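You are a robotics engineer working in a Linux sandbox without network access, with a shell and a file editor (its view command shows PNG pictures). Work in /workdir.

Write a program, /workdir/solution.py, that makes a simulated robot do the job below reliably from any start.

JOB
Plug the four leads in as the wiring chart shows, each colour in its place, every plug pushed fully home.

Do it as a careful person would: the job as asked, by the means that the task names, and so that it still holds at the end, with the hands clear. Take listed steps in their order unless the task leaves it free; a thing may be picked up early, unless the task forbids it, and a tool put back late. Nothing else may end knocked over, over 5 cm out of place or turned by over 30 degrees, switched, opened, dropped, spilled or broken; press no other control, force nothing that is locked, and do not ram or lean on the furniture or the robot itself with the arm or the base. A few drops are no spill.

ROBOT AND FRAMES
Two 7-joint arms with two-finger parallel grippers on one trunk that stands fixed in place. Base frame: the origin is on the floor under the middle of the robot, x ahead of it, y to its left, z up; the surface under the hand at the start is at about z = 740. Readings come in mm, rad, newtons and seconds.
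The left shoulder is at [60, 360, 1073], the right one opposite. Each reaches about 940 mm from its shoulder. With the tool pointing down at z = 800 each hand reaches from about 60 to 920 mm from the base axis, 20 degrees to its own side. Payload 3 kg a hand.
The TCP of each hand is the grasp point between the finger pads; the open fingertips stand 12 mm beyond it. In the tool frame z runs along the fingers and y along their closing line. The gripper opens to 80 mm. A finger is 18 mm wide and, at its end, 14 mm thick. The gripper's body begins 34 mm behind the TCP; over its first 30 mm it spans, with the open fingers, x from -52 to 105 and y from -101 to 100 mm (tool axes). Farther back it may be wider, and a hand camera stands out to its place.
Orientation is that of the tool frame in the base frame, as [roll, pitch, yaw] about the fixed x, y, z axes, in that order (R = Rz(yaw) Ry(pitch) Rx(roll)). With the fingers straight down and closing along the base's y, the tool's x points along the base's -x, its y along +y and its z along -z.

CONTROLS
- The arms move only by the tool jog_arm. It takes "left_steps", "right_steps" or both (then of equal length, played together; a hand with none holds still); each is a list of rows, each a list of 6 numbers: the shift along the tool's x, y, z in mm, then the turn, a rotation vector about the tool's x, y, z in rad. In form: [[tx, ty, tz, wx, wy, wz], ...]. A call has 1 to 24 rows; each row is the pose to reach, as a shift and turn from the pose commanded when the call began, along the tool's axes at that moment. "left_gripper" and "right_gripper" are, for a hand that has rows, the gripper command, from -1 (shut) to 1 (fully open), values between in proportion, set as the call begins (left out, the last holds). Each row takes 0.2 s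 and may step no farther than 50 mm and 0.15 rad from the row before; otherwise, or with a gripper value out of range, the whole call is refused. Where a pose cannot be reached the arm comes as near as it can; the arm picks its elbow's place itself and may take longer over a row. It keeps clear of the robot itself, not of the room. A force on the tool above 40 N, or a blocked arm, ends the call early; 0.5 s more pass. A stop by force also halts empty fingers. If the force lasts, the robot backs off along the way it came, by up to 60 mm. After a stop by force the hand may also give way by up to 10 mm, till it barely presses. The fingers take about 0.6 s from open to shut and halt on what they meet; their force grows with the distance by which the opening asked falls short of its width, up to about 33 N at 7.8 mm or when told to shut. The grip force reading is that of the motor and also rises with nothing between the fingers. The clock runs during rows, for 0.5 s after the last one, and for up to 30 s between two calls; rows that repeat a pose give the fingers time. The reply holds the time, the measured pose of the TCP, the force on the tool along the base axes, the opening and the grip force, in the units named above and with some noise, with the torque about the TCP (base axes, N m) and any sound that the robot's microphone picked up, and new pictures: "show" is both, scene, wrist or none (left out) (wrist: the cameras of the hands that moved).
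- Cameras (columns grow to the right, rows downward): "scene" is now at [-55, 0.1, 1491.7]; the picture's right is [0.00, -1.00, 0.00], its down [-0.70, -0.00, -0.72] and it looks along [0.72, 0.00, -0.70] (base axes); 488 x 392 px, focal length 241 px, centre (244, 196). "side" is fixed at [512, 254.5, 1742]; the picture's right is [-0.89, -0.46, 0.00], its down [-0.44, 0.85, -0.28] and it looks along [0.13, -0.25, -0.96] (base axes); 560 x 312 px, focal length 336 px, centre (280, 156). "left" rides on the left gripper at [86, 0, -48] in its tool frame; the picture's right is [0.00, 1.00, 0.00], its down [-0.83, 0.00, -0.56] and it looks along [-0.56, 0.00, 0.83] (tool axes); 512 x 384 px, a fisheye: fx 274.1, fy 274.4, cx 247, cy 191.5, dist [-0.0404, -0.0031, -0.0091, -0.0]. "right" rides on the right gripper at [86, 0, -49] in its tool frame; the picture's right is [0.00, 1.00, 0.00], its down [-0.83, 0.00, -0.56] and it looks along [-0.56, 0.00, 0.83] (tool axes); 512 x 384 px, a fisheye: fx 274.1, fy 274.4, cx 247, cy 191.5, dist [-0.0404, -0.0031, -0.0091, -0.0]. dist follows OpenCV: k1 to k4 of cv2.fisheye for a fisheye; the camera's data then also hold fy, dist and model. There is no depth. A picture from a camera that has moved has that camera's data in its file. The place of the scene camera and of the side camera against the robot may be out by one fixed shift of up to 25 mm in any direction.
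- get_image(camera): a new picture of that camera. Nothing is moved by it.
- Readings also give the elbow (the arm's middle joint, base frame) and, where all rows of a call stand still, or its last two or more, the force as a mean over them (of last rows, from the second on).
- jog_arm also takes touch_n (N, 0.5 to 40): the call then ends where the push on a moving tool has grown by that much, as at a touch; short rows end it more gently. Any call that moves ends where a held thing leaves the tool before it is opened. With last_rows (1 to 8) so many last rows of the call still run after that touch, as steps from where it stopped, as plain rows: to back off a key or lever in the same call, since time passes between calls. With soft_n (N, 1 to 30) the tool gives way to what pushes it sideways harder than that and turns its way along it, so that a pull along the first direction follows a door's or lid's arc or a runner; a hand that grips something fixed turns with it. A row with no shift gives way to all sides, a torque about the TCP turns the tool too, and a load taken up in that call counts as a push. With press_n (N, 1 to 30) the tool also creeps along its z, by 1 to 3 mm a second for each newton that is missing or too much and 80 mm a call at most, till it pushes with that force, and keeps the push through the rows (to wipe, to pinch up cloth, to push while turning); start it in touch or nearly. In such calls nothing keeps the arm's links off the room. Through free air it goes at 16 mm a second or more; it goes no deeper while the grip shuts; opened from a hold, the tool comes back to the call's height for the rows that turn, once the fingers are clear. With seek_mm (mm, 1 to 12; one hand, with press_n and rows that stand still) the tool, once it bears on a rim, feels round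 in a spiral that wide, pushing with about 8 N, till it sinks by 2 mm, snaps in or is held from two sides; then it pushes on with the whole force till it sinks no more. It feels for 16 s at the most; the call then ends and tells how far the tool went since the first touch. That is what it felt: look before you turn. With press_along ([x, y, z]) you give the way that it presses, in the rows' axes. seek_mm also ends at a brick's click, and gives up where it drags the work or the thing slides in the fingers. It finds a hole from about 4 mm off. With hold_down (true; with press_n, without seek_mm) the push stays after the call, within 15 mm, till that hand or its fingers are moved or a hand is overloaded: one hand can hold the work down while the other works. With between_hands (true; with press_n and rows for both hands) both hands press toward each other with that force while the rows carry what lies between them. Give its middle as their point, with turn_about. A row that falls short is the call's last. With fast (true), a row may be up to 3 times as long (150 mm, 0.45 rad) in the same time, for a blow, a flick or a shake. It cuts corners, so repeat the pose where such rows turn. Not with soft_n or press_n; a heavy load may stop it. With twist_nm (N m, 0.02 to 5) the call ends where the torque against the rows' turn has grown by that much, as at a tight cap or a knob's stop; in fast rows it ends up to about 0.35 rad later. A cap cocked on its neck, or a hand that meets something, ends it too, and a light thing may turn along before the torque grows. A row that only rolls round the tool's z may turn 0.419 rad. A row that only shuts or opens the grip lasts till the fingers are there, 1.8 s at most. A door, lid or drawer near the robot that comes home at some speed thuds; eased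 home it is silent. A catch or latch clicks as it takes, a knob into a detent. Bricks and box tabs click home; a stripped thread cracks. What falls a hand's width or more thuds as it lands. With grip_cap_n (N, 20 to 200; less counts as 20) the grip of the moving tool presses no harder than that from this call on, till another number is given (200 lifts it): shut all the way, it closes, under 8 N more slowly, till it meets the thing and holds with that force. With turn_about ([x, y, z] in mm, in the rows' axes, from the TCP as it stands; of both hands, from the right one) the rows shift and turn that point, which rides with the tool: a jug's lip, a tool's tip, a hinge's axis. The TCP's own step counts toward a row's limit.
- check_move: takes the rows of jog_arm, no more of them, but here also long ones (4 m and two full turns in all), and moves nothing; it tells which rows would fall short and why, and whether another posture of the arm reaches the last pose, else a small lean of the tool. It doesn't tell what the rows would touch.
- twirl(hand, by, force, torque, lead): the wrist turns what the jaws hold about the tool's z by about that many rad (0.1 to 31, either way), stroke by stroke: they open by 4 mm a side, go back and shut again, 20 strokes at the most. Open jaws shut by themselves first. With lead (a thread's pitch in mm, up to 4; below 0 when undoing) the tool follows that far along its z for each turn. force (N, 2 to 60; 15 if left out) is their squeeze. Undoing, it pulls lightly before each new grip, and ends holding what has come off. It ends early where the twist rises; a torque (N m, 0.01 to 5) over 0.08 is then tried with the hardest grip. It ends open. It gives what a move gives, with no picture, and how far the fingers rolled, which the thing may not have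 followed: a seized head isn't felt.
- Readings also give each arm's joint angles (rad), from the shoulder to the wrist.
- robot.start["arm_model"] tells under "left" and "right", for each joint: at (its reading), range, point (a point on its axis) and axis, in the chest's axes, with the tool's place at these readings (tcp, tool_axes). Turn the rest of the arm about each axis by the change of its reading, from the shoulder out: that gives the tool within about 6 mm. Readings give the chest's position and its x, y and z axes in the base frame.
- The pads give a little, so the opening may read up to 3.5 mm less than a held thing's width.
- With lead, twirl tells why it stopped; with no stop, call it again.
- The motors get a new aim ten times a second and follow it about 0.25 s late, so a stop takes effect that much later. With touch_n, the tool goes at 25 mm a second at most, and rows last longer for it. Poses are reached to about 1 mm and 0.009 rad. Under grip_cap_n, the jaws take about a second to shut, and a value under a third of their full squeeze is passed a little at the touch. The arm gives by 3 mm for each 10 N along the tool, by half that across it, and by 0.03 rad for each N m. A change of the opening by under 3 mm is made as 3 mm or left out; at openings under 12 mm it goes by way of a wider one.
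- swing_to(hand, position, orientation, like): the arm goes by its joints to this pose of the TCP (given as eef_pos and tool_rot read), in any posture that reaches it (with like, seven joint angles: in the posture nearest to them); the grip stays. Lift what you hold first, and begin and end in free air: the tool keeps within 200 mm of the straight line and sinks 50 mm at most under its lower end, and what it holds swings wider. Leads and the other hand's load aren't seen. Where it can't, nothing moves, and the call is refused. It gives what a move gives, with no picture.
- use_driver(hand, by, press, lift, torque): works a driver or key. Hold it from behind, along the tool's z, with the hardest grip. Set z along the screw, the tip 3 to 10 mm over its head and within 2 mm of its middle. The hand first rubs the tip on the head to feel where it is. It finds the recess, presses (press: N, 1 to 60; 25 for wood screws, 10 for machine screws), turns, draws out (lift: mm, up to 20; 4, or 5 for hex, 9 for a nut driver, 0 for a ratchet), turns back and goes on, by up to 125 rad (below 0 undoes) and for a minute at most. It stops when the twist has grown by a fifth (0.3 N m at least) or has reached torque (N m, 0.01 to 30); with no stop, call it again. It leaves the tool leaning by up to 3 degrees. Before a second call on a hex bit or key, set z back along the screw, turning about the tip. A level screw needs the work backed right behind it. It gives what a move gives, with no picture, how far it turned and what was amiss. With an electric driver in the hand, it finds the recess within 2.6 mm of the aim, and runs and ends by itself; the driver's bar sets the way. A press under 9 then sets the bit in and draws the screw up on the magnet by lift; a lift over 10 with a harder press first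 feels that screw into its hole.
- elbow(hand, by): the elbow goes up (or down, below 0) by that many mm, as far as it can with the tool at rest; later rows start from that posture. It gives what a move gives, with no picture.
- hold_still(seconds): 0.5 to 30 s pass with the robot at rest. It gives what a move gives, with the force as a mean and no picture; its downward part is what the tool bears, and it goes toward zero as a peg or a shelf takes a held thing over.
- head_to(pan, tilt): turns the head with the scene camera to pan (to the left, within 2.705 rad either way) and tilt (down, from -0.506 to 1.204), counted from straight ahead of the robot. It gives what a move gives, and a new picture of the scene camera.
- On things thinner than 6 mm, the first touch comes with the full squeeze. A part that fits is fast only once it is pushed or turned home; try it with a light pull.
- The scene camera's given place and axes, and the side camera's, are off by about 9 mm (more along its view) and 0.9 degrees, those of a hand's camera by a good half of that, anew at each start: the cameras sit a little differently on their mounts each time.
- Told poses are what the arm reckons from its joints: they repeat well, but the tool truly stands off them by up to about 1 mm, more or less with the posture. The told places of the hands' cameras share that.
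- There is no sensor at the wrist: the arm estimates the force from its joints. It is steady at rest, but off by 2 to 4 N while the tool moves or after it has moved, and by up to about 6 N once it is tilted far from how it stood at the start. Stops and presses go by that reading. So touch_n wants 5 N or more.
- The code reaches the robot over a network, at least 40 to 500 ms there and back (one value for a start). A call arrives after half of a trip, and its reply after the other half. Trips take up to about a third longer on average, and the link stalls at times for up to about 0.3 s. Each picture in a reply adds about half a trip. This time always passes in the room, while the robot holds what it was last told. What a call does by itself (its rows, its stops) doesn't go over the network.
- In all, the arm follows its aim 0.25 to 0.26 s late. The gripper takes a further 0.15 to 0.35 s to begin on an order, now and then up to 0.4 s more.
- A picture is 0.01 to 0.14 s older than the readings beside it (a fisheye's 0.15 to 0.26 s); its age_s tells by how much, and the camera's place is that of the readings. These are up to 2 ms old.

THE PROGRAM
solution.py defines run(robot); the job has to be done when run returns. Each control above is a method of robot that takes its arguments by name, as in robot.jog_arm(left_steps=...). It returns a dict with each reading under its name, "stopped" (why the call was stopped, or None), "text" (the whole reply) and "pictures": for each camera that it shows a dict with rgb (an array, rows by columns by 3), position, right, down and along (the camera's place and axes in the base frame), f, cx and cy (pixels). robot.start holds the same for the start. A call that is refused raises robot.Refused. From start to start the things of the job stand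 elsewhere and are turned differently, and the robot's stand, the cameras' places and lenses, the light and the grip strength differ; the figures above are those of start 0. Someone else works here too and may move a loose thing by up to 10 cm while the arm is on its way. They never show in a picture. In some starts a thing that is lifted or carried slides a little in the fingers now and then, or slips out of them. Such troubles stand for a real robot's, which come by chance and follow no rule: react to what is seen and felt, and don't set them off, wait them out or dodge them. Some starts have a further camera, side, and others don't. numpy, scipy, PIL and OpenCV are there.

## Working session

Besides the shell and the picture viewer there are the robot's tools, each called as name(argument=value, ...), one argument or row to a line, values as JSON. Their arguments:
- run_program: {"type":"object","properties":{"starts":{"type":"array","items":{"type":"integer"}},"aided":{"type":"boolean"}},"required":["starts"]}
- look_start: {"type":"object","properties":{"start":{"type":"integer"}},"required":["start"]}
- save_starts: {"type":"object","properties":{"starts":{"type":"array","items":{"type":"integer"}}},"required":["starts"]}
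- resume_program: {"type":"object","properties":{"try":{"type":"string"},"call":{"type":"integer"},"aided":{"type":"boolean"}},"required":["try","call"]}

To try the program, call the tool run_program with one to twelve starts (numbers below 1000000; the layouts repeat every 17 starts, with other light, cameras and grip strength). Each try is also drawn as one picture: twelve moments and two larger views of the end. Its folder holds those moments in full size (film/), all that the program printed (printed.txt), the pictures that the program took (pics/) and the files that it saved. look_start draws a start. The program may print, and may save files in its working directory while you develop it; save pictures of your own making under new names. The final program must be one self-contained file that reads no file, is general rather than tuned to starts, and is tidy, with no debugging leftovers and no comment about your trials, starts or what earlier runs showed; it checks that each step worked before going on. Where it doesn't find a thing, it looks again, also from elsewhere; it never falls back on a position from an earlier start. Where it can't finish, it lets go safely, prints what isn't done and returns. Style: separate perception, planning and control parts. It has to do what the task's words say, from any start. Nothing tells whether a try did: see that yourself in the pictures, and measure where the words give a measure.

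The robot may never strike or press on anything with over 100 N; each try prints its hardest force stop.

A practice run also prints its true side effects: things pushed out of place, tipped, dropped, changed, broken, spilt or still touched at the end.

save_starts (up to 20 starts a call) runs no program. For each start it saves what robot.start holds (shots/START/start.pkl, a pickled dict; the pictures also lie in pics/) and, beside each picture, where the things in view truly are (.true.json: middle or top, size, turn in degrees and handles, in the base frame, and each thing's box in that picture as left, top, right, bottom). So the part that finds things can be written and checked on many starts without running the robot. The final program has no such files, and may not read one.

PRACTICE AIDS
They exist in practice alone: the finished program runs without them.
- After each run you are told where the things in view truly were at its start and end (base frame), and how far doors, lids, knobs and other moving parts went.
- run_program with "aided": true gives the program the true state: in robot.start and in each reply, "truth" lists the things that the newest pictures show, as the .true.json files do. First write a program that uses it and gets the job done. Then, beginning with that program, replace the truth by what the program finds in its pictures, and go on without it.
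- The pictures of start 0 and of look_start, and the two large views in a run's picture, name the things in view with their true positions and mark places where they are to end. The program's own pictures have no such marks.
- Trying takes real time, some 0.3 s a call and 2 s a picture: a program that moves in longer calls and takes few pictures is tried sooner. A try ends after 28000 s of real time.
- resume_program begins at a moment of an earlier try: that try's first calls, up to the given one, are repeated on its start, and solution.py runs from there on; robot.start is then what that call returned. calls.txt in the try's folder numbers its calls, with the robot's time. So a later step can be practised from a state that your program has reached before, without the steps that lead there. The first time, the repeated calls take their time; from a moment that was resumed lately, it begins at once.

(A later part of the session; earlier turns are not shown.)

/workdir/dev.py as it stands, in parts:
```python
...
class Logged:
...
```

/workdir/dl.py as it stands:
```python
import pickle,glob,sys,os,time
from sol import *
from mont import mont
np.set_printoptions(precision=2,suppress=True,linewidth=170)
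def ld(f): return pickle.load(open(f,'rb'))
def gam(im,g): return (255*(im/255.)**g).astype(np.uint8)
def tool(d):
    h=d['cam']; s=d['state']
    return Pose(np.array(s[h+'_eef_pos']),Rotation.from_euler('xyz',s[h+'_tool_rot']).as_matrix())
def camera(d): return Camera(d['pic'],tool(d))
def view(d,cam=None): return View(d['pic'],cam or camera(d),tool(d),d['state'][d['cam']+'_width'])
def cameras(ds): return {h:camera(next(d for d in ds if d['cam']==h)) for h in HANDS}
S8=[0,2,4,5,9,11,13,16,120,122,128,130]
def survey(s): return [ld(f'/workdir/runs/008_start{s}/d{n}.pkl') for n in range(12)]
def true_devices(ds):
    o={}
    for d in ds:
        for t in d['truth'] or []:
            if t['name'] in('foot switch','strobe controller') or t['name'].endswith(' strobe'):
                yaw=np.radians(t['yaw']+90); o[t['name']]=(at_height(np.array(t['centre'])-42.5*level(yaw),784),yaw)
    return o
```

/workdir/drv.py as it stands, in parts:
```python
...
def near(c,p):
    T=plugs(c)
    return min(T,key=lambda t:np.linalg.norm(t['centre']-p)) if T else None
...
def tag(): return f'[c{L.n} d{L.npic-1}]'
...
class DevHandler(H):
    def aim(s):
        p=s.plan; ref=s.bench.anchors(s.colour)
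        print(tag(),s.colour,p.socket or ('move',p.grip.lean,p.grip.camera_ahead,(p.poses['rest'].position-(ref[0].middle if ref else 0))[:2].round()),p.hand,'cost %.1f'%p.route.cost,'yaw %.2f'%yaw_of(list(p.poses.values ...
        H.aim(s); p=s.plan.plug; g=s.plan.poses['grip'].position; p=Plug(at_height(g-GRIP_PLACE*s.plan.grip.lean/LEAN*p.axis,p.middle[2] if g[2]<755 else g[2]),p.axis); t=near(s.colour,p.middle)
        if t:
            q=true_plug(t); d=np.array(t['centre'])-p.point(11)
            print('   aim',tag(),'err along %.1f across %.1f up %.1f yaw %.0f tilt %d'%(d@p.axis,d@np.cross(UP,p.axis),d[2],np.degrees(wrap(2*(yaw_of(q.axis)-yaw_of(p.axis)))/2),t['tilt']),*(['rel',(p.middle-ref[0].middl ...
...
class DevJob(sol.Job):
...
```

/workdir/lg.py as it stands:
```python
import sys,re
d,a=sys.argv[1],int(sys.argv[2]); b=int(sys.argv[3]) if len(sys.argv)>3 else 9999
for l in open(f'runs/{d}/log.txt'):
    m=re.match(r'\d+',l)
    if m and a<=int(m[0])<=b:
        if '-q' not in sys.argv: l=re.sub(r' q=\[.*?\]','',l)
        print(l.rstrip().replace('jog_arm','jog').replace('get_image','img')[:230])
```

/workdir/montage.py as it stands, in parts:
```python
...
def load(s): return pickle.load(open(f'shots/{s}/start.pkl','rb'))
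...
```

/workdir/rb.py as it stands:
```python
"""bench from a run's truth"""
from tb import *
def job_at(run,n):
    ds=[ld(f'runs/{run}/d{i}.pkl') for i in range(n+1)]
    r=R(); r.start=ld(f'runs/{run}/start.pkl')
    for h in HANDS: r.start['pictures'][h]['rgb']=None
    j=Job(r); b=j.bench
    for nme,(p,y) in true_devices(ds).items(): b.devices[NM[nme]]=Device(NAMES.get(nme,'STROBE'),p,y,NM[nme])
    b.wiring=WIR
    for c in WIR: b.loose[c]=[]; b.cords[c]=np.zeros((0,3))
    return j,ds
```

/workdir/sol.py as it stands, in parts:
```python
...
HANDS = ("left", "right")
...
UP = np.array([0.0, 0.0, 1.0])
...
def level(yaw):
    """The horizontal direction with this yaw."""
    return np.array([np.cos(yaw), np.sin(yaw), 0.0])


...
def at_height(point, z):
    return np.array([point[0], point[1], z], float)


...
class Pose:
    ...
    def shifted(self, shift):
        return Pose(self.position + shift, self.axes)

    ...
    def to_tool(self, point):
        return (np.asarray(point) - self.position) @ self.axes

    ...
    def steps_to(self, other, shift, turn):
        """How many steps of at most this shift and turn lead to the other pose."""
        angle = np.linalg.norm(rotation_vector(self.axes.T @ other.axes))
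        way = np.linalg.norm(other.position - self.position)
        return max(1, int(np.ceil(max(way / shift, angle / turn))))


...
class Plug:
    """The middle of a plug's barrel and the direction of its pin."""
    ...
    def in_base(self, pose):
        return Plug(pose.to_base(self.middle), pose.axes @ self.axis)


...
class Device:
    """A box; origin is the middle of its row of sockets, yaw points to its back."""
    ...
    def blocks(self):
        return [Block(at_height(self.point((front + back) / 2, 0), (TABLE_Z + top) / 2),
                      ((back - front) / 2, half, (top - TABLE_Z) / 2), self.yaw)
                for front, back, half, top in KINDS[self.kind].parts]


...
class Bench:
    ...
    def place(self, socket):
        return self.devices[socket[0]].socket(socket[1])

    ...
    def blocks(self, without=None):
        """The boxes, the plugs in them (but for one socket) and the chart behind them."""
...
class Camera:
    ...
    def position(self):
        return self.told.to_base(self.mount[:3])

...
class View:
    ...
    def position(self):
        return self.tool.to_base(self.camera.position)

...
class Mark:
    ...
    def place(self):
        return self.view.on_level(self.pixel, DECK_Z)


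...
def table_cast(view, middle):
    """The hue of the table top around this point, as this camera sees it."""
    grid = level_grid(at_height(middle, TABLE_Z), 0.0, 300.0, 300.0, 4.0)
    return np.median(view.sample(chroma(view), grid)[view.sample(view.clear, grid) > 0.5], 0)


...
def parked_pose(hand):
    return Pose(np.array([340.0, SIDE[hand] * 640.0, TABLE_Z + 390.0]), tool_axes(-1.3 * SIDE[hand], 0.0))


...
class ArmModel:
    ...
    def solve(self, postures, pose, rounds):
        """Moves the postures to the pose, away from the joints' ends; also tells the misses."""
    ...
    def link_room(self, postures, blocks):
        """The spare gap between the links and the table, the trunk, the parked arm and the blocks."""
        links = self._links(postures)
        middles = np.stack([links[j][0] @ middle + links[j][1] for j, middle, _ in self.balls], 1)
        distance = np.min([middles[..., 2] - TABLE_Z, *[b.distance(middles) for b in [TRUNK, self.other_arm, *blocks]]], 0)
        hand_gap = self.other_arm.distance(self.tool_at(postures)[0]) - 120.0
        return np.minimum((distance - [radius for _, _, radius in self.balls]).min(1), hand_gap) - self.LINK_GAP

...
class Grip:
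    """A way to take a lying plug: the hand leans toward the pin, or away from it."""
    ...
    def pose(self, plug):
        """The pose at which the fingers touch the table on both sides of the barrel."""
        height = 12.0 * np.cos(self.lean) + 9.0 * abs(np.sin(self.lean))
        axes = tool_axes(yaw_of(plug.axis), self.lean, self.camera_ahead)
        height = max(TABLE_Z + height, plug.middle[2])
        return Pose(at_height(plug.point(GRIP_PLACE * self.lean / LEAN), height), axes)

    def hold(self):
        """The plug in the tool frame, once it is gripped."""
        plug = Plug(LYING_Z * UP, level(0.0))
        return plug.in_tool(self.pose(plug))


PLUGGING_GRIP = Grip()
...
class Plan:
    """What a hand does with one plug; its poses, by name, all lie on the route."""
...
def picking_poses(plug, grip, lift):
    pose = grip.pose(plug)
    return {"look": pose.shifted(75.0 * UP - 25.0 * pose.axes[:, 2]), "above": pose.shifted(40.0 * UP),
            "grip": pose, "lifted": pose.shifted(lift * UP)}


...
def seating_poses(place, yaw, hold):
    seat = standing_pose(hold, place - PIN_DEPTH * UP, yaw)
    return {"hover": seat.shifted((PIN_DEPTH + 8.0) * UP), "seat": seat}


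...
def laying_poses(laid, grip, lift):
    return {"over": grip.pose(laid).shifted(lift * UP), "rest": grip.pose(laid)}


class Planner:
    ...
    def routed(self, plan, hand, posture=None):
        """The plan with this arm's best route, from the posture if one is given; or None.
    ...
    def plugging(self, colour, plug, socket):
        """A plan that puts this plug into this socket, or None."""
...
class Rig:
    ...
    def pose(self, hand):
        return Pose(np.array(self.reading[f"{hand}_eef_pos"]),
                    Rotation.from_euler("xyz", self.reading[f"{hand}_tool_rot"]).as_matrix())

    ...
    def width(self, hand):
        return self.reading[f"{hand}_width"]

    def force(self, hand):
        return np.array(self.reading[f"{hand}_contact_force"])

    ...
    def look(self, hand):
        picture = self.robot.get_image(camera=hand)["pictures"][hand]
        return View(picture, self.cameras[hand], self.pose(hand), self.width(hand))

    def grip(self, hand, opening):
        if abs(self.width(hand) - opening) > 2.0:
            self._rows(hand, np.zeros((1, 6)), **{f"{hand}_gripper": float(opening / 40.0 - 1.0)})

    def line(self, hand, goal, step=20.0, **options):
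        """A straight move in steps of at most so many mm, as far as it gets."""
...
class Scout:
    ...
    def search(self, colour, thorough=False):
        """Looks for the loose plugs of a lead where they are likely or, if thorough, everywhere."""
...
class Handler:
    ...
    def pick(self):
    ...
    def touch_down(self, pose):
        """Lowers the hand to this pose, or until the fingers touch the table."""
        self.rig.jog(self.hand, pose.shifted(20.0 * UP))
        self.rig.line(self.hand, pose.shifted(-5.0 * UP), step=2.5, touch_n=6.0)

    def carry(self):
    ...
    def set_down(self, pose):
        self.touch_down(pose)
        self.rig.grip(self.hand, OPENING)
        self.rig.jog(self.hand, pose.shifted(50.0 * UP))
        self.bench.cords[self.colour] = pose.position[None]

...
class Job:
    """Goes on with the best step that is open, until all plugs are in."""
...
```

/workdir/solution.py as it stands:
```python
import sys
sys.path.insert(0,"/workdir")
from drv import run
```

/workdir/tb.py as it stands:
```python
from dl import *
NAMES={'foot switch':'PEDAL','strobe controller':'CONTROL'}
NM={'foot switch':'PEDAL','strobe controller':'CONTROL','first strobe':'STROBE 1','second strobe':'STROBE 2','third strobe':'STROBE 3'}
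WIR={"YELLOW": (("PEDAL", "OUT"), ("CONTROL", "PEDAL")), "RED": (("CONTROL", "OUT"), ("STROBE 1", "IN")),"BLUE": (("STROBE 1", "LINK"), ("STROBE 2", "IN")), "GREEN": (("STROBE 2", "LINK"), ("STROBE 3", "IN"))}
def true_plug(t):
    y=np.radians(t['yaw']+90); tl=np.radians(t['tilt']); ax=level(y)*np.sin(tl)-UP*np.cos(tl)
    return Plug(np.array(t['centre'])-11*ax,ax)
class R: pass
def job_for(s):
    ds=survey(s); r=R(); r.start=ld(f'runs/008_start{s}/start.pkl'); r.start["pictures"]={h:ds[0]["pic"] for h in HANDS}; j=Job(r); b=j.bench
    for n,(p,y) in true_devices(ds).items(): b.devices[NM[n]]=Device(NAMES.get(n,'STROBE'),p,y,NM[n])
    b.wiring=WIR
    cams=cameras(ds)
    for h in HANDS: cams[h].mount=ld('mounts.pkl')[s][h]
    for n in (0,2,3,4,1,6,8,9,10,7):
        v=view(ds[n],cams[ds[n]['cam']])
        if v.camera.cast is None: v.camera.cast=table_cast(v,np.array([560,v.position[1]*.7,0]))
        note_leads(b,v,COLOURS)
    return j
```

```bash
cd /workdir && ls shots shots/3 shots/3/pics; python3 - <<'EOF'
import json,glob
f=sorted(glob.glob('/workdir/shots/3/pics/*scene.true.json'))[0]
d=json.load(open(f))
for t in (d if isinstance(d,list) else d['things']): print({k:v for k,v in t.items() if k not in('box','size','foot_top_z')})
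EOF
cat t_plan.py
```

```text
shots:
0
1
10
11
117
118
119
12
120
121
122
123
124
125
126
127
128
129
13
130
131
132
133
134
135
136
14
15
16
2
3
4
5
6
7
8
9

shots/3:
pics
start.pkl

shots/3/pics:
000_left.json
000_left.png
000_left.true.json
000_right.json
000_right.png
000_right.true.json
000_scene.json
000_scene.png
000_scene.true.json
000_side.json
000_side.png
000_side.true.json
{'name': 'yellow lead', 'centre': [512.0, 23.0, 743.0], 'corners': [[596.0, 6.0, 747.0], [528.0, 106.0, 747.0], [465.0, 57.0, 742.0], [532.0, -32.0, 742.0]], 'top_z': 747.0}
{'name': 'yellow plug', 'centre': [558.0, 126.0, 747.0], 'yaw': -56.0, 'tilt': 90}
{'name': 'yellow plug', 'centre': [625.0, 26.0, 747.0], 'yaw': -56.0, 'tilt': 90}
{'name': 'red lead', 'centre': [490.0, -270.0, 744.0], 'corners': [[561.0, -224.0, 748.0], [494.0, -209.0, 743.0], [462.0, -323.0, 742.0], [534.0, -342.0, 747.0]], 'top_z': 748.0}
{'name': 'red plug', 'centre': [596.0, -232.0, 747.0], 'yaw': -104.0, 'tilt': 88}
{'name': 'red plug', 'centre': [570.0, -349.0, 747.0], 'yaw': -102.0, 'tilt': 90}
{'name': 'blue lead', 'centre': [501.0, 229.0, 743.0], 'corners': [[585.0, 216.0, 747.0], [514.0, 313.0, 747.0], [457.0, 267.0, 742.0], [513.0, 177.0, 742.0]], 'top_z': 747.0}
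{'name': 'blue plug', 'centre': [543.0, 334.0, 747.0], 'yaw': -54.0, 'tilt': 90}
{'name': 'blue plug', 'centre': [614.0, 237.0, 747.0], 'yaw': -54.0, 'tilt': 90}
{'name': 'green lead', 'centre': [482.0, -161.0, 745.0], 'corners': [[567.0, -170.0, 747.0], [489.0, -76.0, 747.0], [435.0, -121.0, 743.0], [491.0, -212.0, 747.0]], 'top_z': 748.0}
{'name': 'green plug', 'centre': [517.0, -54.0, 747.0], 'yaw': -51.0, 'tilt': 90}
{'name': 'green plug', 'centre': [594.0, -147.0, 747.0], 'yaw': -50.0, 'tilt': 90}
{'name': 'second strobe', 'centre': [752.0, -165.0, 799.0], 'yaw': -90.0, 'tilt': 0}
{'name': 'third strobe', 'centre': [780.0, -343.0, 799.0], 'yaw': -90.0, 'tilt': 0}
{'name': 'first strobe', 'centre': [767.0, 19.0, 799.0], 'yaw': -105.0, 'tilt': 0}
{'name': 'strobe controller', 'centre': [778.0, 209.0, 762.0], 'yaw': -95.0, 'tilt': 0}
from tb import *
for s in map(int,sys.argv[1:]):
    j=job_for(s); b=j.bench; P=Planner(b,j.rig.models); print(s)
    for c in ('GREEN','BLUE','YELLOW','RED'):
        for k in range(5):
            if not b.open_ends(c): break
            t=time.time(); p=P.next_step(c,0)
            if p is None: print('   NONE',c,[round(P.finger_room(c,q)) for q in b.loose[c]],'t %.1f'%(time.time()-t)); break
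            last=list(p.poses.values())[-1]
            print('  ',c,p.socket or p.grip,p.hand,'cost %.1f'%p.route.cost,'yaw %.2f'%yaw_of(last.axes[:,2]),last.position[:2].round(),'t %.1f'%(time.time()-t))
            b.cords[c]=np.zeros((0,3))
            if p.socket:
                b.plugged.add(p.socket); pl=b.place(p.socket)
                if 'landed' in p.poses:
                    d=unit(at_height(p.poses['landed'].position-pl,0)); b.loose[c]=[Plug(at_height(pl+100*d,747),d)]
                else: b.loose[c]=[]
            else: b.loose[c]=[p.grip.hold().in_base(p.poses['rest'])]
```

```bash
cd /workdir && cat >> rb.py <<'EOF'
import json
def job_shot(s):
    r=R(); r.start=ld(f'shots/{s}/start.pkl'); j=Job(r); b=j.bench
    T=[]
    for f in glob.glob(f'shots/{s}/pics/*.true.json'):
        d=json.load(open(f)); T+=d if isinstance(d,list) else d['things']
    for n,(p,y) in true_devices([{'truth':T}]).items(): b.devices[NM[n]]=Device(NAMES.get(n,'STROBE'),p,y,NM[n])
    b.wiring=WIR
    for c in WIR: b.loose[c]=[]; b.cords[c]=np.zeros((0,3))
    return j,T
EOF
cat > t2.py <<'EOF'
from rb import *
import sol
Bs=[(-132,43,132),(-100,30,-157),(-131,38,-145),(-143,-33,-159),(-114,25,-146),(-150,9,-136),(-170,34,-156),(-149,54,115)]
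leans=[np.radians(float(a)) for a in sys.argv[1].split(',')]
tot=np.zeros((len(Bs),len(leans)+1)); n=0; t0=time.time(); by={}
for s in map(int,sys.argv[2:]):
    j,T=job_shot(s); b=j.bench; P=j.planner
    if len(b.devices)<5: print(s,'only',list(b.devices)); continue
    for c,(e1,e2) in WIR.items():
        for first,second in ((e1,e2),(e2,e1)):
            b.plugged={first}; n+=1
            for i,(x,y,d) in enumerate(Bs):
                m=1 if (s+i)%2 else -1
                p=Plug(at_height(b.place(first)+[x,m*y,0],747),level(m*np.radians(d))); b.loose[c]=[p]; ok=[]
                for k,l in enumerate(leans):
                    sol.PLUGGING_GRIP=Grip(l); plan=P.plugging(c,p,second); ok.append(plan is not None and plan.route.cost<12)
                tot[i]+=ok+[any(ok)]; by.setdefault(second,[]).append(any(ok))
            b.loose[c]=[]
print((tot/n).round(2),time.time()-t0); print({k:round(np.mean(v),2) for k,v in by.items()})
EOF
timeout 560 python3 t2.py 45,37,30 0 5 6 & timeout 560 python3 t2.py 45,37,30 7 2 9; wait
```

```text
7 only ['CONTROL', 'PEDAL', 'STROBE 1', 'STROBE 2']
2 only ['STROBE 2', 'CONTROL', 'STROBE 3', 'STROBE 1']
9 only ['CONTROL', 'STROBE 1', 'PEDAL', 'STROBE 2']
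[[nan nan nan nan]
 [nan nan nan nan]
 [nan nan nan nan]
 [nan nan nan nan]
 [nan nan nan nan]
 [nan nan nan nan]
 [nan nan nan nan]
 [nan nan nan nan]] 0.013484716415405273
{}
0 only ['STROBE 2', 'STROBE 1', 'CONTROL', 'STROBE 3']
5 only ['STROBE 2', 'STROBE 3', 'STROBE 1', 'CONTROL']
6 only ['STROBE 2', 'CONTROL', 'STROBE 3', 'PEDAL']
[[nan nan nan nan]
 [nan nan nan nan]
 [nan nan nan nan]
 [nan nan nan nan]
 [nan nan nan nan]
 [nan nan nan nan]
 [nan nan nan nan]
 [nan nan nan nan]] 0.015473604202270508
{}/workdir/t2.py:19: RuntimeWarning: invalid value encountered in divide
  print((tot/n).round(2),time.time()-t0); print({k:round(np.mean(v),2) for k,v in by.items()})
/workdir/t2.py:19: RuntimeWarning: invalid value encountered in divide
  print((tot/n).round(2),time.time()-t0); print({k:round(np.mean(v),2) for k,v in by.items()})
```

```bash
cd /workdir && sed -i "s/j,T=job_shot(s); b=j.bench/j,T=job_at(f'{\"018\" if s in(6,7) else \"008\"}_start{s}',9); b=j.bench/" t2.py && (OMP_NUM_THREADS=1 timeout 560 python3 t2.py 45,37,30 0 5 6 > o1.txt & OMP_NUM_THREADS=1 timeout 560 python3 t2.py 45,37,30 7 2 9 > o2.txt; wait; cat o1.txt o2.txt)
```

```text
Traceback (most recent call last):
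  File "/workdir/t2.py", line 7, in <module>
    j,T=job_at(f'{"018" if s in(6,7) else "008"}_start{s}',9); b=j.bench; P=j.planner
        ~~~~~~^^^^^^^^^^^^^^^^^^^^^^^^^^^^^^^^^^^^^^^^^^^^^^^
  File "/workdir/rb.py", line 6, in job_at
    for h in HANDS: r.start['pictures'][h]['rgb']=None
                    ~~~~~~~^^^^^^^^^^^^
KeyError: 'pictures'
Traceback (most recent call last):
  File "/workdir/t2.py", line 7, in <module>
    j,T=job_at(f'{"018" if s in(6,7) else "008"}_start{s}',9); b=j.bench; P=j.planner
        ~~~~~~^^^^^^^^^^^^^^^^^^^^^^^^^^^^^^^^^^^^^^^^^^^^^^^
  File "/workdir/rb.py", line 6, in job_at
    for h in HANDS: r.start['pictures'][h]['rgb']=None
                    ~~~~~~~^^^^^^^^^^^^
KeyError: 'pictures'
```

```bash
cd /workdir && sed -i "s/    for h in HANDS: r.start\['pictures'\]\[h\]\['rgb'\]=None/    r.start.setdefault('pictures',{h:ds[0]['pic'] for h in HANDS})/" rb.py && (OMP_NUM_THREADS=1 timeout 560 python3 t2.py 45,37,30 0 5 6 > o1.txt & OMP_NUM_THREADS=1 timeout 560 python3 t2.py 45,37,30 7 2 9 > o2.txt; wait; cat o1.txt o2.txt)
```

```text
[[0.   0.21 0.29 0.29]
 [0.   0.   0.   0.  ]
 [0.   0.   0.   0.  ]
 [0.   0.   0.58 0.58]
 [0.   0.   0.   0.  ]
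 [0.   0.46 0.67 0.79]
 [0.88 0.88 0.58 1.  ]
 [0.29 0.62 0.67 0.83]] 57.356135845184326
{('CONTROL', 'PEDAL'): np.float64(0.42), ('PEDAL', 'OUT'): np.float64(0.54), ('STROBE 1', 'IN'): np.float64(0.46), ('CONTROL', 'OUT'): np.float64(0.46), ('STROBE 2', 'IN'): np.float64(0.5), ('STROBE 1', 'LINK'): np.float64(0.33), ('STROBE 3', 'IN'): np.float64(0.46), ('STROBE 2', 'LINK'): np.float64(0.33)}
[[0.   0.25 0.38 0.42]
 [0.   0.   0.   0.  ]
 [0.   0.   0.   0.  ]
 [0.   0.   0.46 0.46]
 [0.   0.   0.   0.  ]
 [0.   0.62 0.42 0.67]
 [0.67 0.75 0.46 0.83]
 [0.08 0.38 0.54 0.62]] 66.07085800170898
{('CONTROL', 'PEDAL'): np.float64(0.38), ('PEDAL', 'OUT'): np.float64(0.58), ('STROBE 1', 'IN'): np.float64(0.25), ('CONTROL', 'OUT'): np.float64(0.46), ('STROBE 2', 'IN'): np.float64(0.5), ('STROBE 1', 'LINK'): np.float64(0.25), ('STROBE 3', 'IN'): np.float64(0.46), ('STROBE 2', 'LINK'): np.float64(0.12)}
```

```bash
cd /workdir && sed -n 1,40p exb.py; ls runs/018_start6 | grep -v '^d[0-9]'; sed -n 300,330p runs/018_start6/calls.txt | cut -c1-120; python3 lg.py 018_start6 304 330
```

```text
"""first plugs only: where does the other plug end up?"""
import drv
from drv import *
def run(robot):
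    L=drv.L=Logged(robot); j=DevJob(L); j.scout.survey(); b=j.bench; k=int(robot.start['left_eef_pos'][0]*10)
    print(sorted(b.devices))
    for i in range(4):
        j.planner.TWIST=(0,.65)[(i+k)%2]
        cs=[c for c in j.planner.order() if not b.anchors(c)]
        plan=next(filter(None,(j.planner.next_step(c,d) for d in (0,1) for c in cs)),None)
        if plan is None: print('none'); break
        c=plan.colour; curl=j.planner.curl(c,plan.plug)
        try:
            h=DevHandler(j.rig,j.scout,j.planner,plan); h.run()
        except Setback as e: print('SETBACK',tag(),e); continue
        if not plan.socket: continue
        pl=b.place(plan.socket); dev=b.devices[plan.socket[0]]
        for yaw in (0,.7,-.7): j.scout.view_from(viewing_pose(at_height(pl-90*level(0),740),290,yaw,.45),[plan.hand])
        T=[t for t in plugs(c) if flat_distance(t['centre'],pl)>8]
        if T:
            t=T[0]; R=rotation(UP*dev.yaw); q=true_plug(t)
            print('B',tag(),plan.socket,'twist',j.planner.TWIST,'curl',curl,'yaw %.2f'%(yaw_of(plan.poses['seat'].axes[:,2])-dev.yaw),'trail %.2f'%wrap(yaw_of(plan.poses['low'].position-plan.poses['hover'].position)-np.pi-dev.yaw),
              'centre',((np.array(t['centre'])-at_height(pl,740))@R).round(),'dir %.0f'%np.degrees(wrap(2*(yaw_of(q.axis)-dev.yaw))/2),'tilt',t['tilt'],'room %.0f'%j.planner.box_room(at_height(t['centre'],760)))
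calls.txt
film
film.png
log.txt
mounts.pkl
pics
printed.txt
solution.py
start.pkl
300 490.1 s swing_to
301 492.0 s jog_arm
302 492.3 s get_image
303 495.4 s swing_to
304 497.7 s swing_to
305 499.9 s swing_to
306 501.2 s jog_arm
307 501.5 s get_image
308 503.3 s jog_arm
309 504.6 s jog_arm
310 504.8 s get_image
311 506.2 s jog_arm
312 509.1 s jog_arm
313 510.4 s jog_arm
314 511.6 s jog_arm
315 513.4 s swing_to
316 514.4 s jog_arm
317 517.1 s jog_arm
318 518.5 s jog_arm
319 519.8 s jog_arm
320 522.5 s swing_to
321 525.2 s swing_to
322 526.9 s jog_arm
323 527.1 s get_image
324 530.5 s swing_to
325 533.1 s swing_to
326 535.6 s swing_to
327 536.9 s jog_arm
328 537.1 s get_image
329 538.9 s jog_arm
330 540.3 s jog_arm
304 img right d57
305 swing_to r t=488.1 p=[682.7, -217.2, 884.7] F=[0.1, -0.5, 0.0] w=30.1 dq=0.01
306 swing_to r t=490.1 p=[619.1, -255.1, 955.0] F=[-0.3, -0.4, -0.2] w=30.1 dq=0.04
307 jog r t=492.0 p=[619.1, -254.8, 954.7] F=[-0.1, 0.3, -0.9] w=79.6  {'right_gripper': 1.0}
308 img right d58
309 swing_to r t=495.4 p=[585.6, -285.0, 835.0] F=[-0.2, 0.9, 0.1] w=79.6 dq=0.01
310 swing_to r t=497.7 p=[575.8, -262.8, 795.2] F=[0.0, 0.0, -0.9] w=79.6 dq=0.04
311 swing_to r t=499.9 p=[608.7, -236.7, 852.9] F=[-0.4, -0.3, -0.7] w=79.6 dq=0.04
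312 jog r t=501.2 p=[608.6, -236.6, 852.8] F=[-0.4, -0.1, -0.8] w=59.6  {'right_gripper': 0.5}
313 img right d59
314 jog r t=503.3 p=[608.6, -236.6, 852.8] F=[-0.5, -0.2, -1.0] w=29.7  {'right_gripper': -0.25}
315 jog r t=504.6 p=[611.2, -234.6, 793.6] F=[-0.3, -0.2, -0.4] w=29.7
316 img right d60
317 jog r t=506.2 p=[612.2, -234.7, 774.1] F=[0.3, -1.0, 0.2] w=29.7
318 jog r t=509.1 p=[612.2, -234.4, 754.5] F=[-1.1, -0.4, -0.4] w=29.7  {'touch_n': 6.0} ["stopped in row 10 (right hand): the force on the tool changed by as much as was asked; the commanded pose now lies on the row's line, as fa
319 jog r t=510.4 p=[612.3, -234.5, 754.5] F=[-0.7, -0.7, -0.8] w=13.2  {'right_gripper': -1.0}
320 jog r t=511.6 p=[612.2, -234.9, 783.6] F=[0.4, -1.2, -0.3] w=13.2
321 swing_to r t=513.4 p=[526.1, -283.2, 783.7] F=[0.8, 0.9, -0.7] w=13.2 dq=0.08
322 jog r t=514.4 p=[525.1, -282.8, 774.1] F=[0.4, -1.3, 0.2] w=13.2
323 jog r t=517.1 p=[525.8, -282.9, 754.4] F=[0.2, -0.1, 0.9] w=13.2  {'touch_n': 6.0} ["stopped in row 10 (right hand): the force on the tool changed by as much as was asked; the commanded pose now lies on the row's line, as far 
324 jog r t=518.5 p=[525.8, -282.9, 754.4] F=[0.0, 0.1, 0.7] w=30.1  {'right_gripper': -0.25}
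325 jog r t=519.8 p=[525.2, -282.5, 804.0] F=[-0.9, -2.2, -0.3] w=30.1
326 swing_to r t=522.5 p=[580.3, -324.5, 833.2] F=[-1.3, 0.8, -0.9] w=30.1 dq=0.05
327 swing_to r t=525.2 p=[618.8, -255.3, 954.3] F=[-0.5, 0.3, -1.1] w=30.1 dq=0.05
328 jog r t=526.9 p=[618.8, -255.3, 954.5] F=[-0.3, 0.7, 0.2] w=80.1  {'right_gripper': 1.0}
329 img right d61
330 swing_to r t=530.5 p=[612.0, -277.1, 878.8] F=[-0.8, -0.5, -0.5] w=80.1 dq=0.04
```

```bash
cd /workdir && cat > res.py <<'EOF'
"""helpers for resumed aided runs"""
import drv
from drv import *
from dl import ld,true_devices,view as dview
import glob
def resumed(robot,run):
    st=ld(f'/workdir/runs/{run}/start.pkl'); N=len(glob.glob(f'/workdir/runs/{run}/d*.pkl'))
    ds=[ld(f'/workdir/runs/{run}/d{i}.pkl') for i in range(10)]
    now=robot.start; robot.start=st
    L=drv.L=Logged(robot); j=DevJob(L); j.rig.reading=L.last=now; L.truth=now.get('truth')
    j.rig.aims={h:j.rig.pose(h) for h in HANDS}; b=j.bench; M=ld(f'/workdir/runs/{run}/mounts.pkl')
    for h in HANDS:
        c=j.rig.cameras[h]; c.mount=M[h]; d=next(d for d in ds if d['cam']==h); v=dview(d,c); c.cast=table_cast(v,np.array([560,v.position[1]*.8,0]))
        if j.rig.pose(h).steps_to(parked_pose(h),20,.2)==1: j.scout.parked.add(h)
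    for n,(p,y) in true_devices(ds).items(): b.devices[NM[n]]=Device(NAMES.get(n,'STROBE'),p,y,NM[n])
    b.wiring=WIR
    for c in WIR: b.loose[c]=[]; b.cords[c]=np.zeros((0,3))
    return j,L
EOF
cat > ex1.py <<'EOF'
from res import *
def run(robot):
    j,L=resumed(robot,'018_start6'); b=j.bench; rig=j.rig; P=j.planner; c='GREEN'; hand='right'
    b.plugged={*WIR['YELLOW'],*WIR['RED'],WIR[c][0]}; A=b.place(WIR[c][0])
    def show(w):
        v=rig.look(hand); t=near(c,rig.pose(hand).position); print('  ',w,tag(),'w',rig.width(hand),'in tool',rig.pose(hand).to_tool(t['centre']).round(1),'rel',(t['centre']-A)[:2].round(),t['centre'][2],'yaw',t['yaw'],'tilt',t['tilt']); return v
    for opening,lean0 in ((18,0.3),(24,0.3),(18,0.0)):
        b.loose[c]=[]; j.scout.search(c); plug=b.loose[c][0]; g=Grip(lean0)
        laid=Plug(at_height(A+[-232,0,0],747),level(np.pi))
        plan=P.routed(Plan(c,plug,g,picking_poses(plug,g,30.)|laying_poses(laid,g,30.)|{'x':PLUGGING_GRIP.pose(laid)}),hand)
        print(opening,lean0,plan and plan.route.cost)
        if plan is None: continue
        plan.poses['rest']=plan.poses['rest']
        h=DevHandler(rig,j.scout,P,plan); h.aim(); h.pick(); h.carry(); h.touch_down(h.plan.poses['rest']); v=show('down')
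        lie=Plug(at_height(g.hold().in_base(rig.pose(hand)).middle,747),laid.axis); dz=rig.pose(hand).position[2]-g.pose(lie).position[2]
        rig.grip(hand,opening); show('open')
        rig.line(hand,PLUGGING_GRIP.pose(lie).shifted((dz+.5)*UP)); show('turned'); print(rig.force(hand))
        rig.grip(hand,0); show('shut')
        rig.line(hand,rig.pose(hand).shifted(20*UP)); show('lifted')
        h.set_down(PLUGGING_GRIP.pose(lie)); show('free')
EOF
printf 'import sys\nsys.path.insert(0,"/workdir")\nfrom ex1 import run\n' > solution.py; python3 -c "import ex1"
```

```text
(no output)
```

resume_program(
  try="018_start6",
  call=302,
  aided=true,
)

```text
start 6: the program ran to its end; ended at 600 s after 89 calls; force stops 0; side effects: none; picture: runs/019_start6/film.png
truly, at the start (base frame, mm): yellow lead middle [529.0, 96.0, 743.0]; yellow plug middle [641.0, 85.0, 747.0], turned -127.0 degrees; yellow plug middle [568.0, -10.0, 747.0], turned -127.0 degrees; red lead middle [539.0, -321.0, 743.0]; red plug middle [649.0, -295.0, 747.0], turned -109.0 degrees; red plug middle [609.0, -409.0, 747.0], turned -109.0 degrees; blue lead middle [541.0, 221.0, 743.0]; blue plug middle [600.0, 317.0, 747.0], turned -64.0 degrees; blue plug middle [653.0, 210.0, 747.0], turned -64.0 degrees; green lead middle [542.0, -180.0, 743.0]; green plug middle [620.0, -97.0, 747.0], turned -75.0 degrees; green plug middle [651.0, -213.0, 747.0], turned -75.0 degrees; second strobe middle [802.0, -215.0, 799.0], turned -90.0 degrees; strobe controller middle [802.0, 158.0, 762.0], turned -100.0 degrees; third strobe middle [810.0, -412.0, 799.0], turned -89.0 degrees; foot switch middle [827.0, 313.0, 768.0], turned -81.0 degrees
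truly, at the end (base frame, mm): yellow lead middle [774.0, 244.0, 888.0]; yellow plug middle [767.0, 205.0, 792.0], turned 114.0 degrees; yellow plug middle [785.0, 307.0, 792.0], turned 59.0 degrees; red lead middle [755.0, 95.0, 825.0]; red plug middle [753.0, 126.0, 792.0], turned 127.0 degrees; red plug middle [775.0, 12.0, 792.0], turned 49.0 degrees; blue lead middle [541.0, 221.0, 743.0]; blue plug middle [600.0, 317.0, 747.0], turned -64.0 degrees; blue plug middle [653.0, 210.0, 747.0], turned -64.0 degrees; green lead middle [704.0, -205.0, 800.0]; green plug middle [760.0, -255.0, 792.0], turned 128.0 degrees; green plug middle [583.0, -247.0, 747.0], turned 119.0 degrees; second strobe middle [802.0, -215.0, 799.0], turned -90.0 degrees; third strobe middle [810.0, -412.0, 799.0], turned -89.0 degrees; first strobe middle [814.0, -32.0, 799.0], turned -95.0 degrees
18 0.3 0.37137866445657297
[c2 d0] GREEN ('move', 0.3, True, array([-230.,    0.])) right cost 0.4 yaw 3.14 daring 0.0 t 491.9
   aim [c8 d2] err along 2.6 across -0.1 up 0.0 yaw -1 tilt 90 rel [-140.   22.] dir -148
   down [c16 d3] w 13.2 in tool [11.8  0.2 11.4] rel [-244.    0.] 747.0 yaw 91.0 tilt 90
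   open [c18 d4] w 18.0 in tool [-1.7  0.1  6.2] rel [-230.    0.] 748.0 yaw 103.0 tilt 82
   turned [c20 d5] w 18.0 in tool [-17.    4.4  -5.7] rel [-212.    4.] 748.0 yaw 110.0 tilt 83
[ 0.6  0.  -1.3]
   shut [c22 d6] w 5.5 in tool [-19.4   1.9  -5.8] rel [-210.    2.] 748.0 yaw 96.0 tilt 82
   lifted [c24 d7] w 5.1 in tool [-20.5   1.   -4.9] rel [-210.    1.] 766.0 yaw 91.0 tilt 85
   free [c29 d8] w 29.9 in tool [-83.3  26.6  -0.7] rel [-168.   26.] 747.0 yaw 115.0 tilt 88
24 0.3 0.3631760355833169
[c32 d9] GREEN ('move', 0.3, True, array([-230.,    0.])) right cost 0.4 yaw 3.14 daring 0.0 t 529.5
   aim [c38 d11] err along 3.1 across 0.2 up 0.0 yaw -3 tilt 88 rel [-155.   33.] dir -152
   down [c46 d12] w 13.2 in tool [12.7 -0.3 11.8] rel [-246.    0.] 747.0 yaw 87.0 tilt 88
   open [c48 d13] w 24.2 in tool [-76.8  -9.3 -17.2] rel [-152.   -9.] 748.0 yaw 125.0 tilt 82
   turned [c50 d14] w 24.2 in tool [-61.5  -9.2 -45.2] rel [-152.   -9.] 747.0 yaw 131.0 tilt 87
[-0.5  1.5  6.7]
   shut [c52 d15] w 0.0 in tool [-61.7  -9.1 -45.2] rel [-152.   -9.] 747.0 yaw 131.0 tilt 87
   lifted [c54 d16] w 0.0 in tool [-75.6  -8.9 -31.8] rel [-152.   -9.] 748.0 yaw 131.0 tilt 88
   free [c59 d17] w 29.9 in tool [-94.   -8.5 -13.2] rel [-152.   -9.] 748.0 yaw 131.0 tilt 88
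18 0.0 0.4502273343843968
[c62 d18] GREEN ('move', 0.0, True, array([-232.,    0.])) right cost 0.5 yaw 3.14 daring 0.0 t 565.7
   aim [c68 d20] err along 1.4 across -0.0 up 1.0 yaw -4 tilt 88 rel [-143.   -0.] dir -135
   down [c76 d21] w 13.2 in tool [12.4 -0.4  4.6] rel [-244.    0.] 748.0 yaw 87.0 tilt 87
   open [c78 d22] w 18.0 in tool [-56.6   6.3   5.5] rel [-176.    7.] 747.0 yaw 121.0 tilt 90
   turned [c80 d23] w 18.0 in tool [-44.6   8.1 -28.5] rel [-176.    7.] 747.0 yaw 121.0 tilt 90
[-1.2 -0.9  6.4]
   shut [c82 d24] w 0.0 in tool [-44.8   7.7 -28.6] rel [-176.    7.] 747.0 yaw 121.0 tilt 90
   lifted [c84 d25] w 0.0 in tool [-58.    9.2 -13.9] rel [-176.    8.] 747.0 yaw 119.0 tilt 88
   free [c89 d26] w 29.9 in tool [-77.4   7.1   3.9] rel [-176.    8.] 747.0 yaw 119.0 tilt 88
```

```bash
cd /workdir && cat > t1.py <<'EOF'
from rb import *
j,ds=job_at('018_start5',9); b=j.bench
m=j.rig.models['right']
seeds=np.random.default_rng(0).uniform(m.low+.1,m.high-.1,(600,7)); m._excess=lambda q:0*q
for sock in (('STROBE 3','IN'),('STROBE 1','LINK')):
  for lean in (45,30):
    for yaw in (-.4,0.4):
        pose=seating_poses(b.place(sock),yaw,Grip(np.radians(lean)).hold())['seat']
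        q,miss=m.solve(seeds,pose,40); q=q[miss<.003]; q=q[m.link_room(q,b.blocks())>0]
        print(sock,b.place(sock)[:2].round(),lean,yaw,len(q))
        q=q[(q[:,1]>0)&(np.abs(q[:,2])<2)]
        for sel in (np.abs(q[:,4])<1.5,np.abs(q[:,4])>=1.5):
            x=q[sel]
            if len(x): x=x[np.argsort(x[:,5])]; print('    ',x[0],x[-1],len(x))
EOF
python3 t1.py
```

```text
('STROBE 3', 'IN') [ 710. -242.] 45 -0.4 216
     [ 0.6   0.89 -0.14  1.79  1.47 -0.5  -0.66] [ 1.03  1.01 -0.63  1.89  1.42 -0.18 -0.3 ] 54
     [ 0.71  0.91 -0.27  1.8   1.52 -0.42 -0.63] [-0.96  1.65  1.35  2.07 -2.54  1.44  1.65] 68
('STROBE 3', 'IN') [ 710. -242.] 45 0.4 137
     [-0.34  0.84  0.53  2.15  0.06 -0.5  -0.58] [-0.35  0.84  0.53  2.15  0.06 -0.5  -0.58] 3
     [-0.15  0.73  0.35  1.76  2.78  0.08 -3.15] [ 1.22  1.14 -1.06  2.02  2.37  0.77 -1.72] 79
('STROBE 3', 'IN') [ 710. -242.] 30 -0.4 99
     [ 1.03  1.12 -0.62  1.96  1.02 -0.5   0.2 ] [ 1.14  1.19 -0.75  2.02  0.87 -0.42  0.45] 5
     [ 1.24  1.3  -1.12  1.7  -2.47 -0.08 -2.45] [-0.92  1.55  1.24  2.12 -2.78  1.46  1.85] 52
('STROBE 3', 'IN') [ 710. -242.] 30 0.4 40
     [-0.15  0.67  0.3   1.96  2.78  0.49 -3.14] [ 1.22  1.15 -1.04  2.09  2.78  0.9  -2.02] 27
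('STROBE 1', 'LINK') [709.  31.] 45 -0.4 36
     [ 1.15  1.04 -0.66  1.56 -0.48  0.41  1.67] [ 0.71  0.9  -0.11  1.5  -1.14  0.65  1.98] 14
     [-0.1   1.34  1.12  1.51 -2.08  1.36  1.95] [-0.2   1.65  1.41  1.54 -2.41  1.58  1.81] 13
('STROBE 1', 'LINK') [709.  31.] 45 0.4 221
     [ 0.35  1.04  0.5   1.52  1.11 -0.5  -1.23] [ 0.79  0.93 -0.28  1.78 -0.02 -0.31  0.33] 56
     [ 0.77  1.02 -0.21  1.22  2.78 -0.17 -2.48] [-0.48  1.65  1.32  1.69 -2.42  0.89  1.18] 125
('STROBE 1', 'LINK') [709.  31.] 30 -0.4 15
     [-0.12  1.49  1.21  1.56 -2.48  1.59  2.  ] [-0.17  1.65  1.34  1.58 -2.65  1.67  1.9 ] 15
('STROBE 1', 'LINK') [709.  31.] 30 0.4 67
     [ 0.55  0.87 -0.01  1.55 -2.78  0.33 -3.41] [-0.45  1.52  1.18  1.7  -2.78  0.76  1.6 ] 62
```

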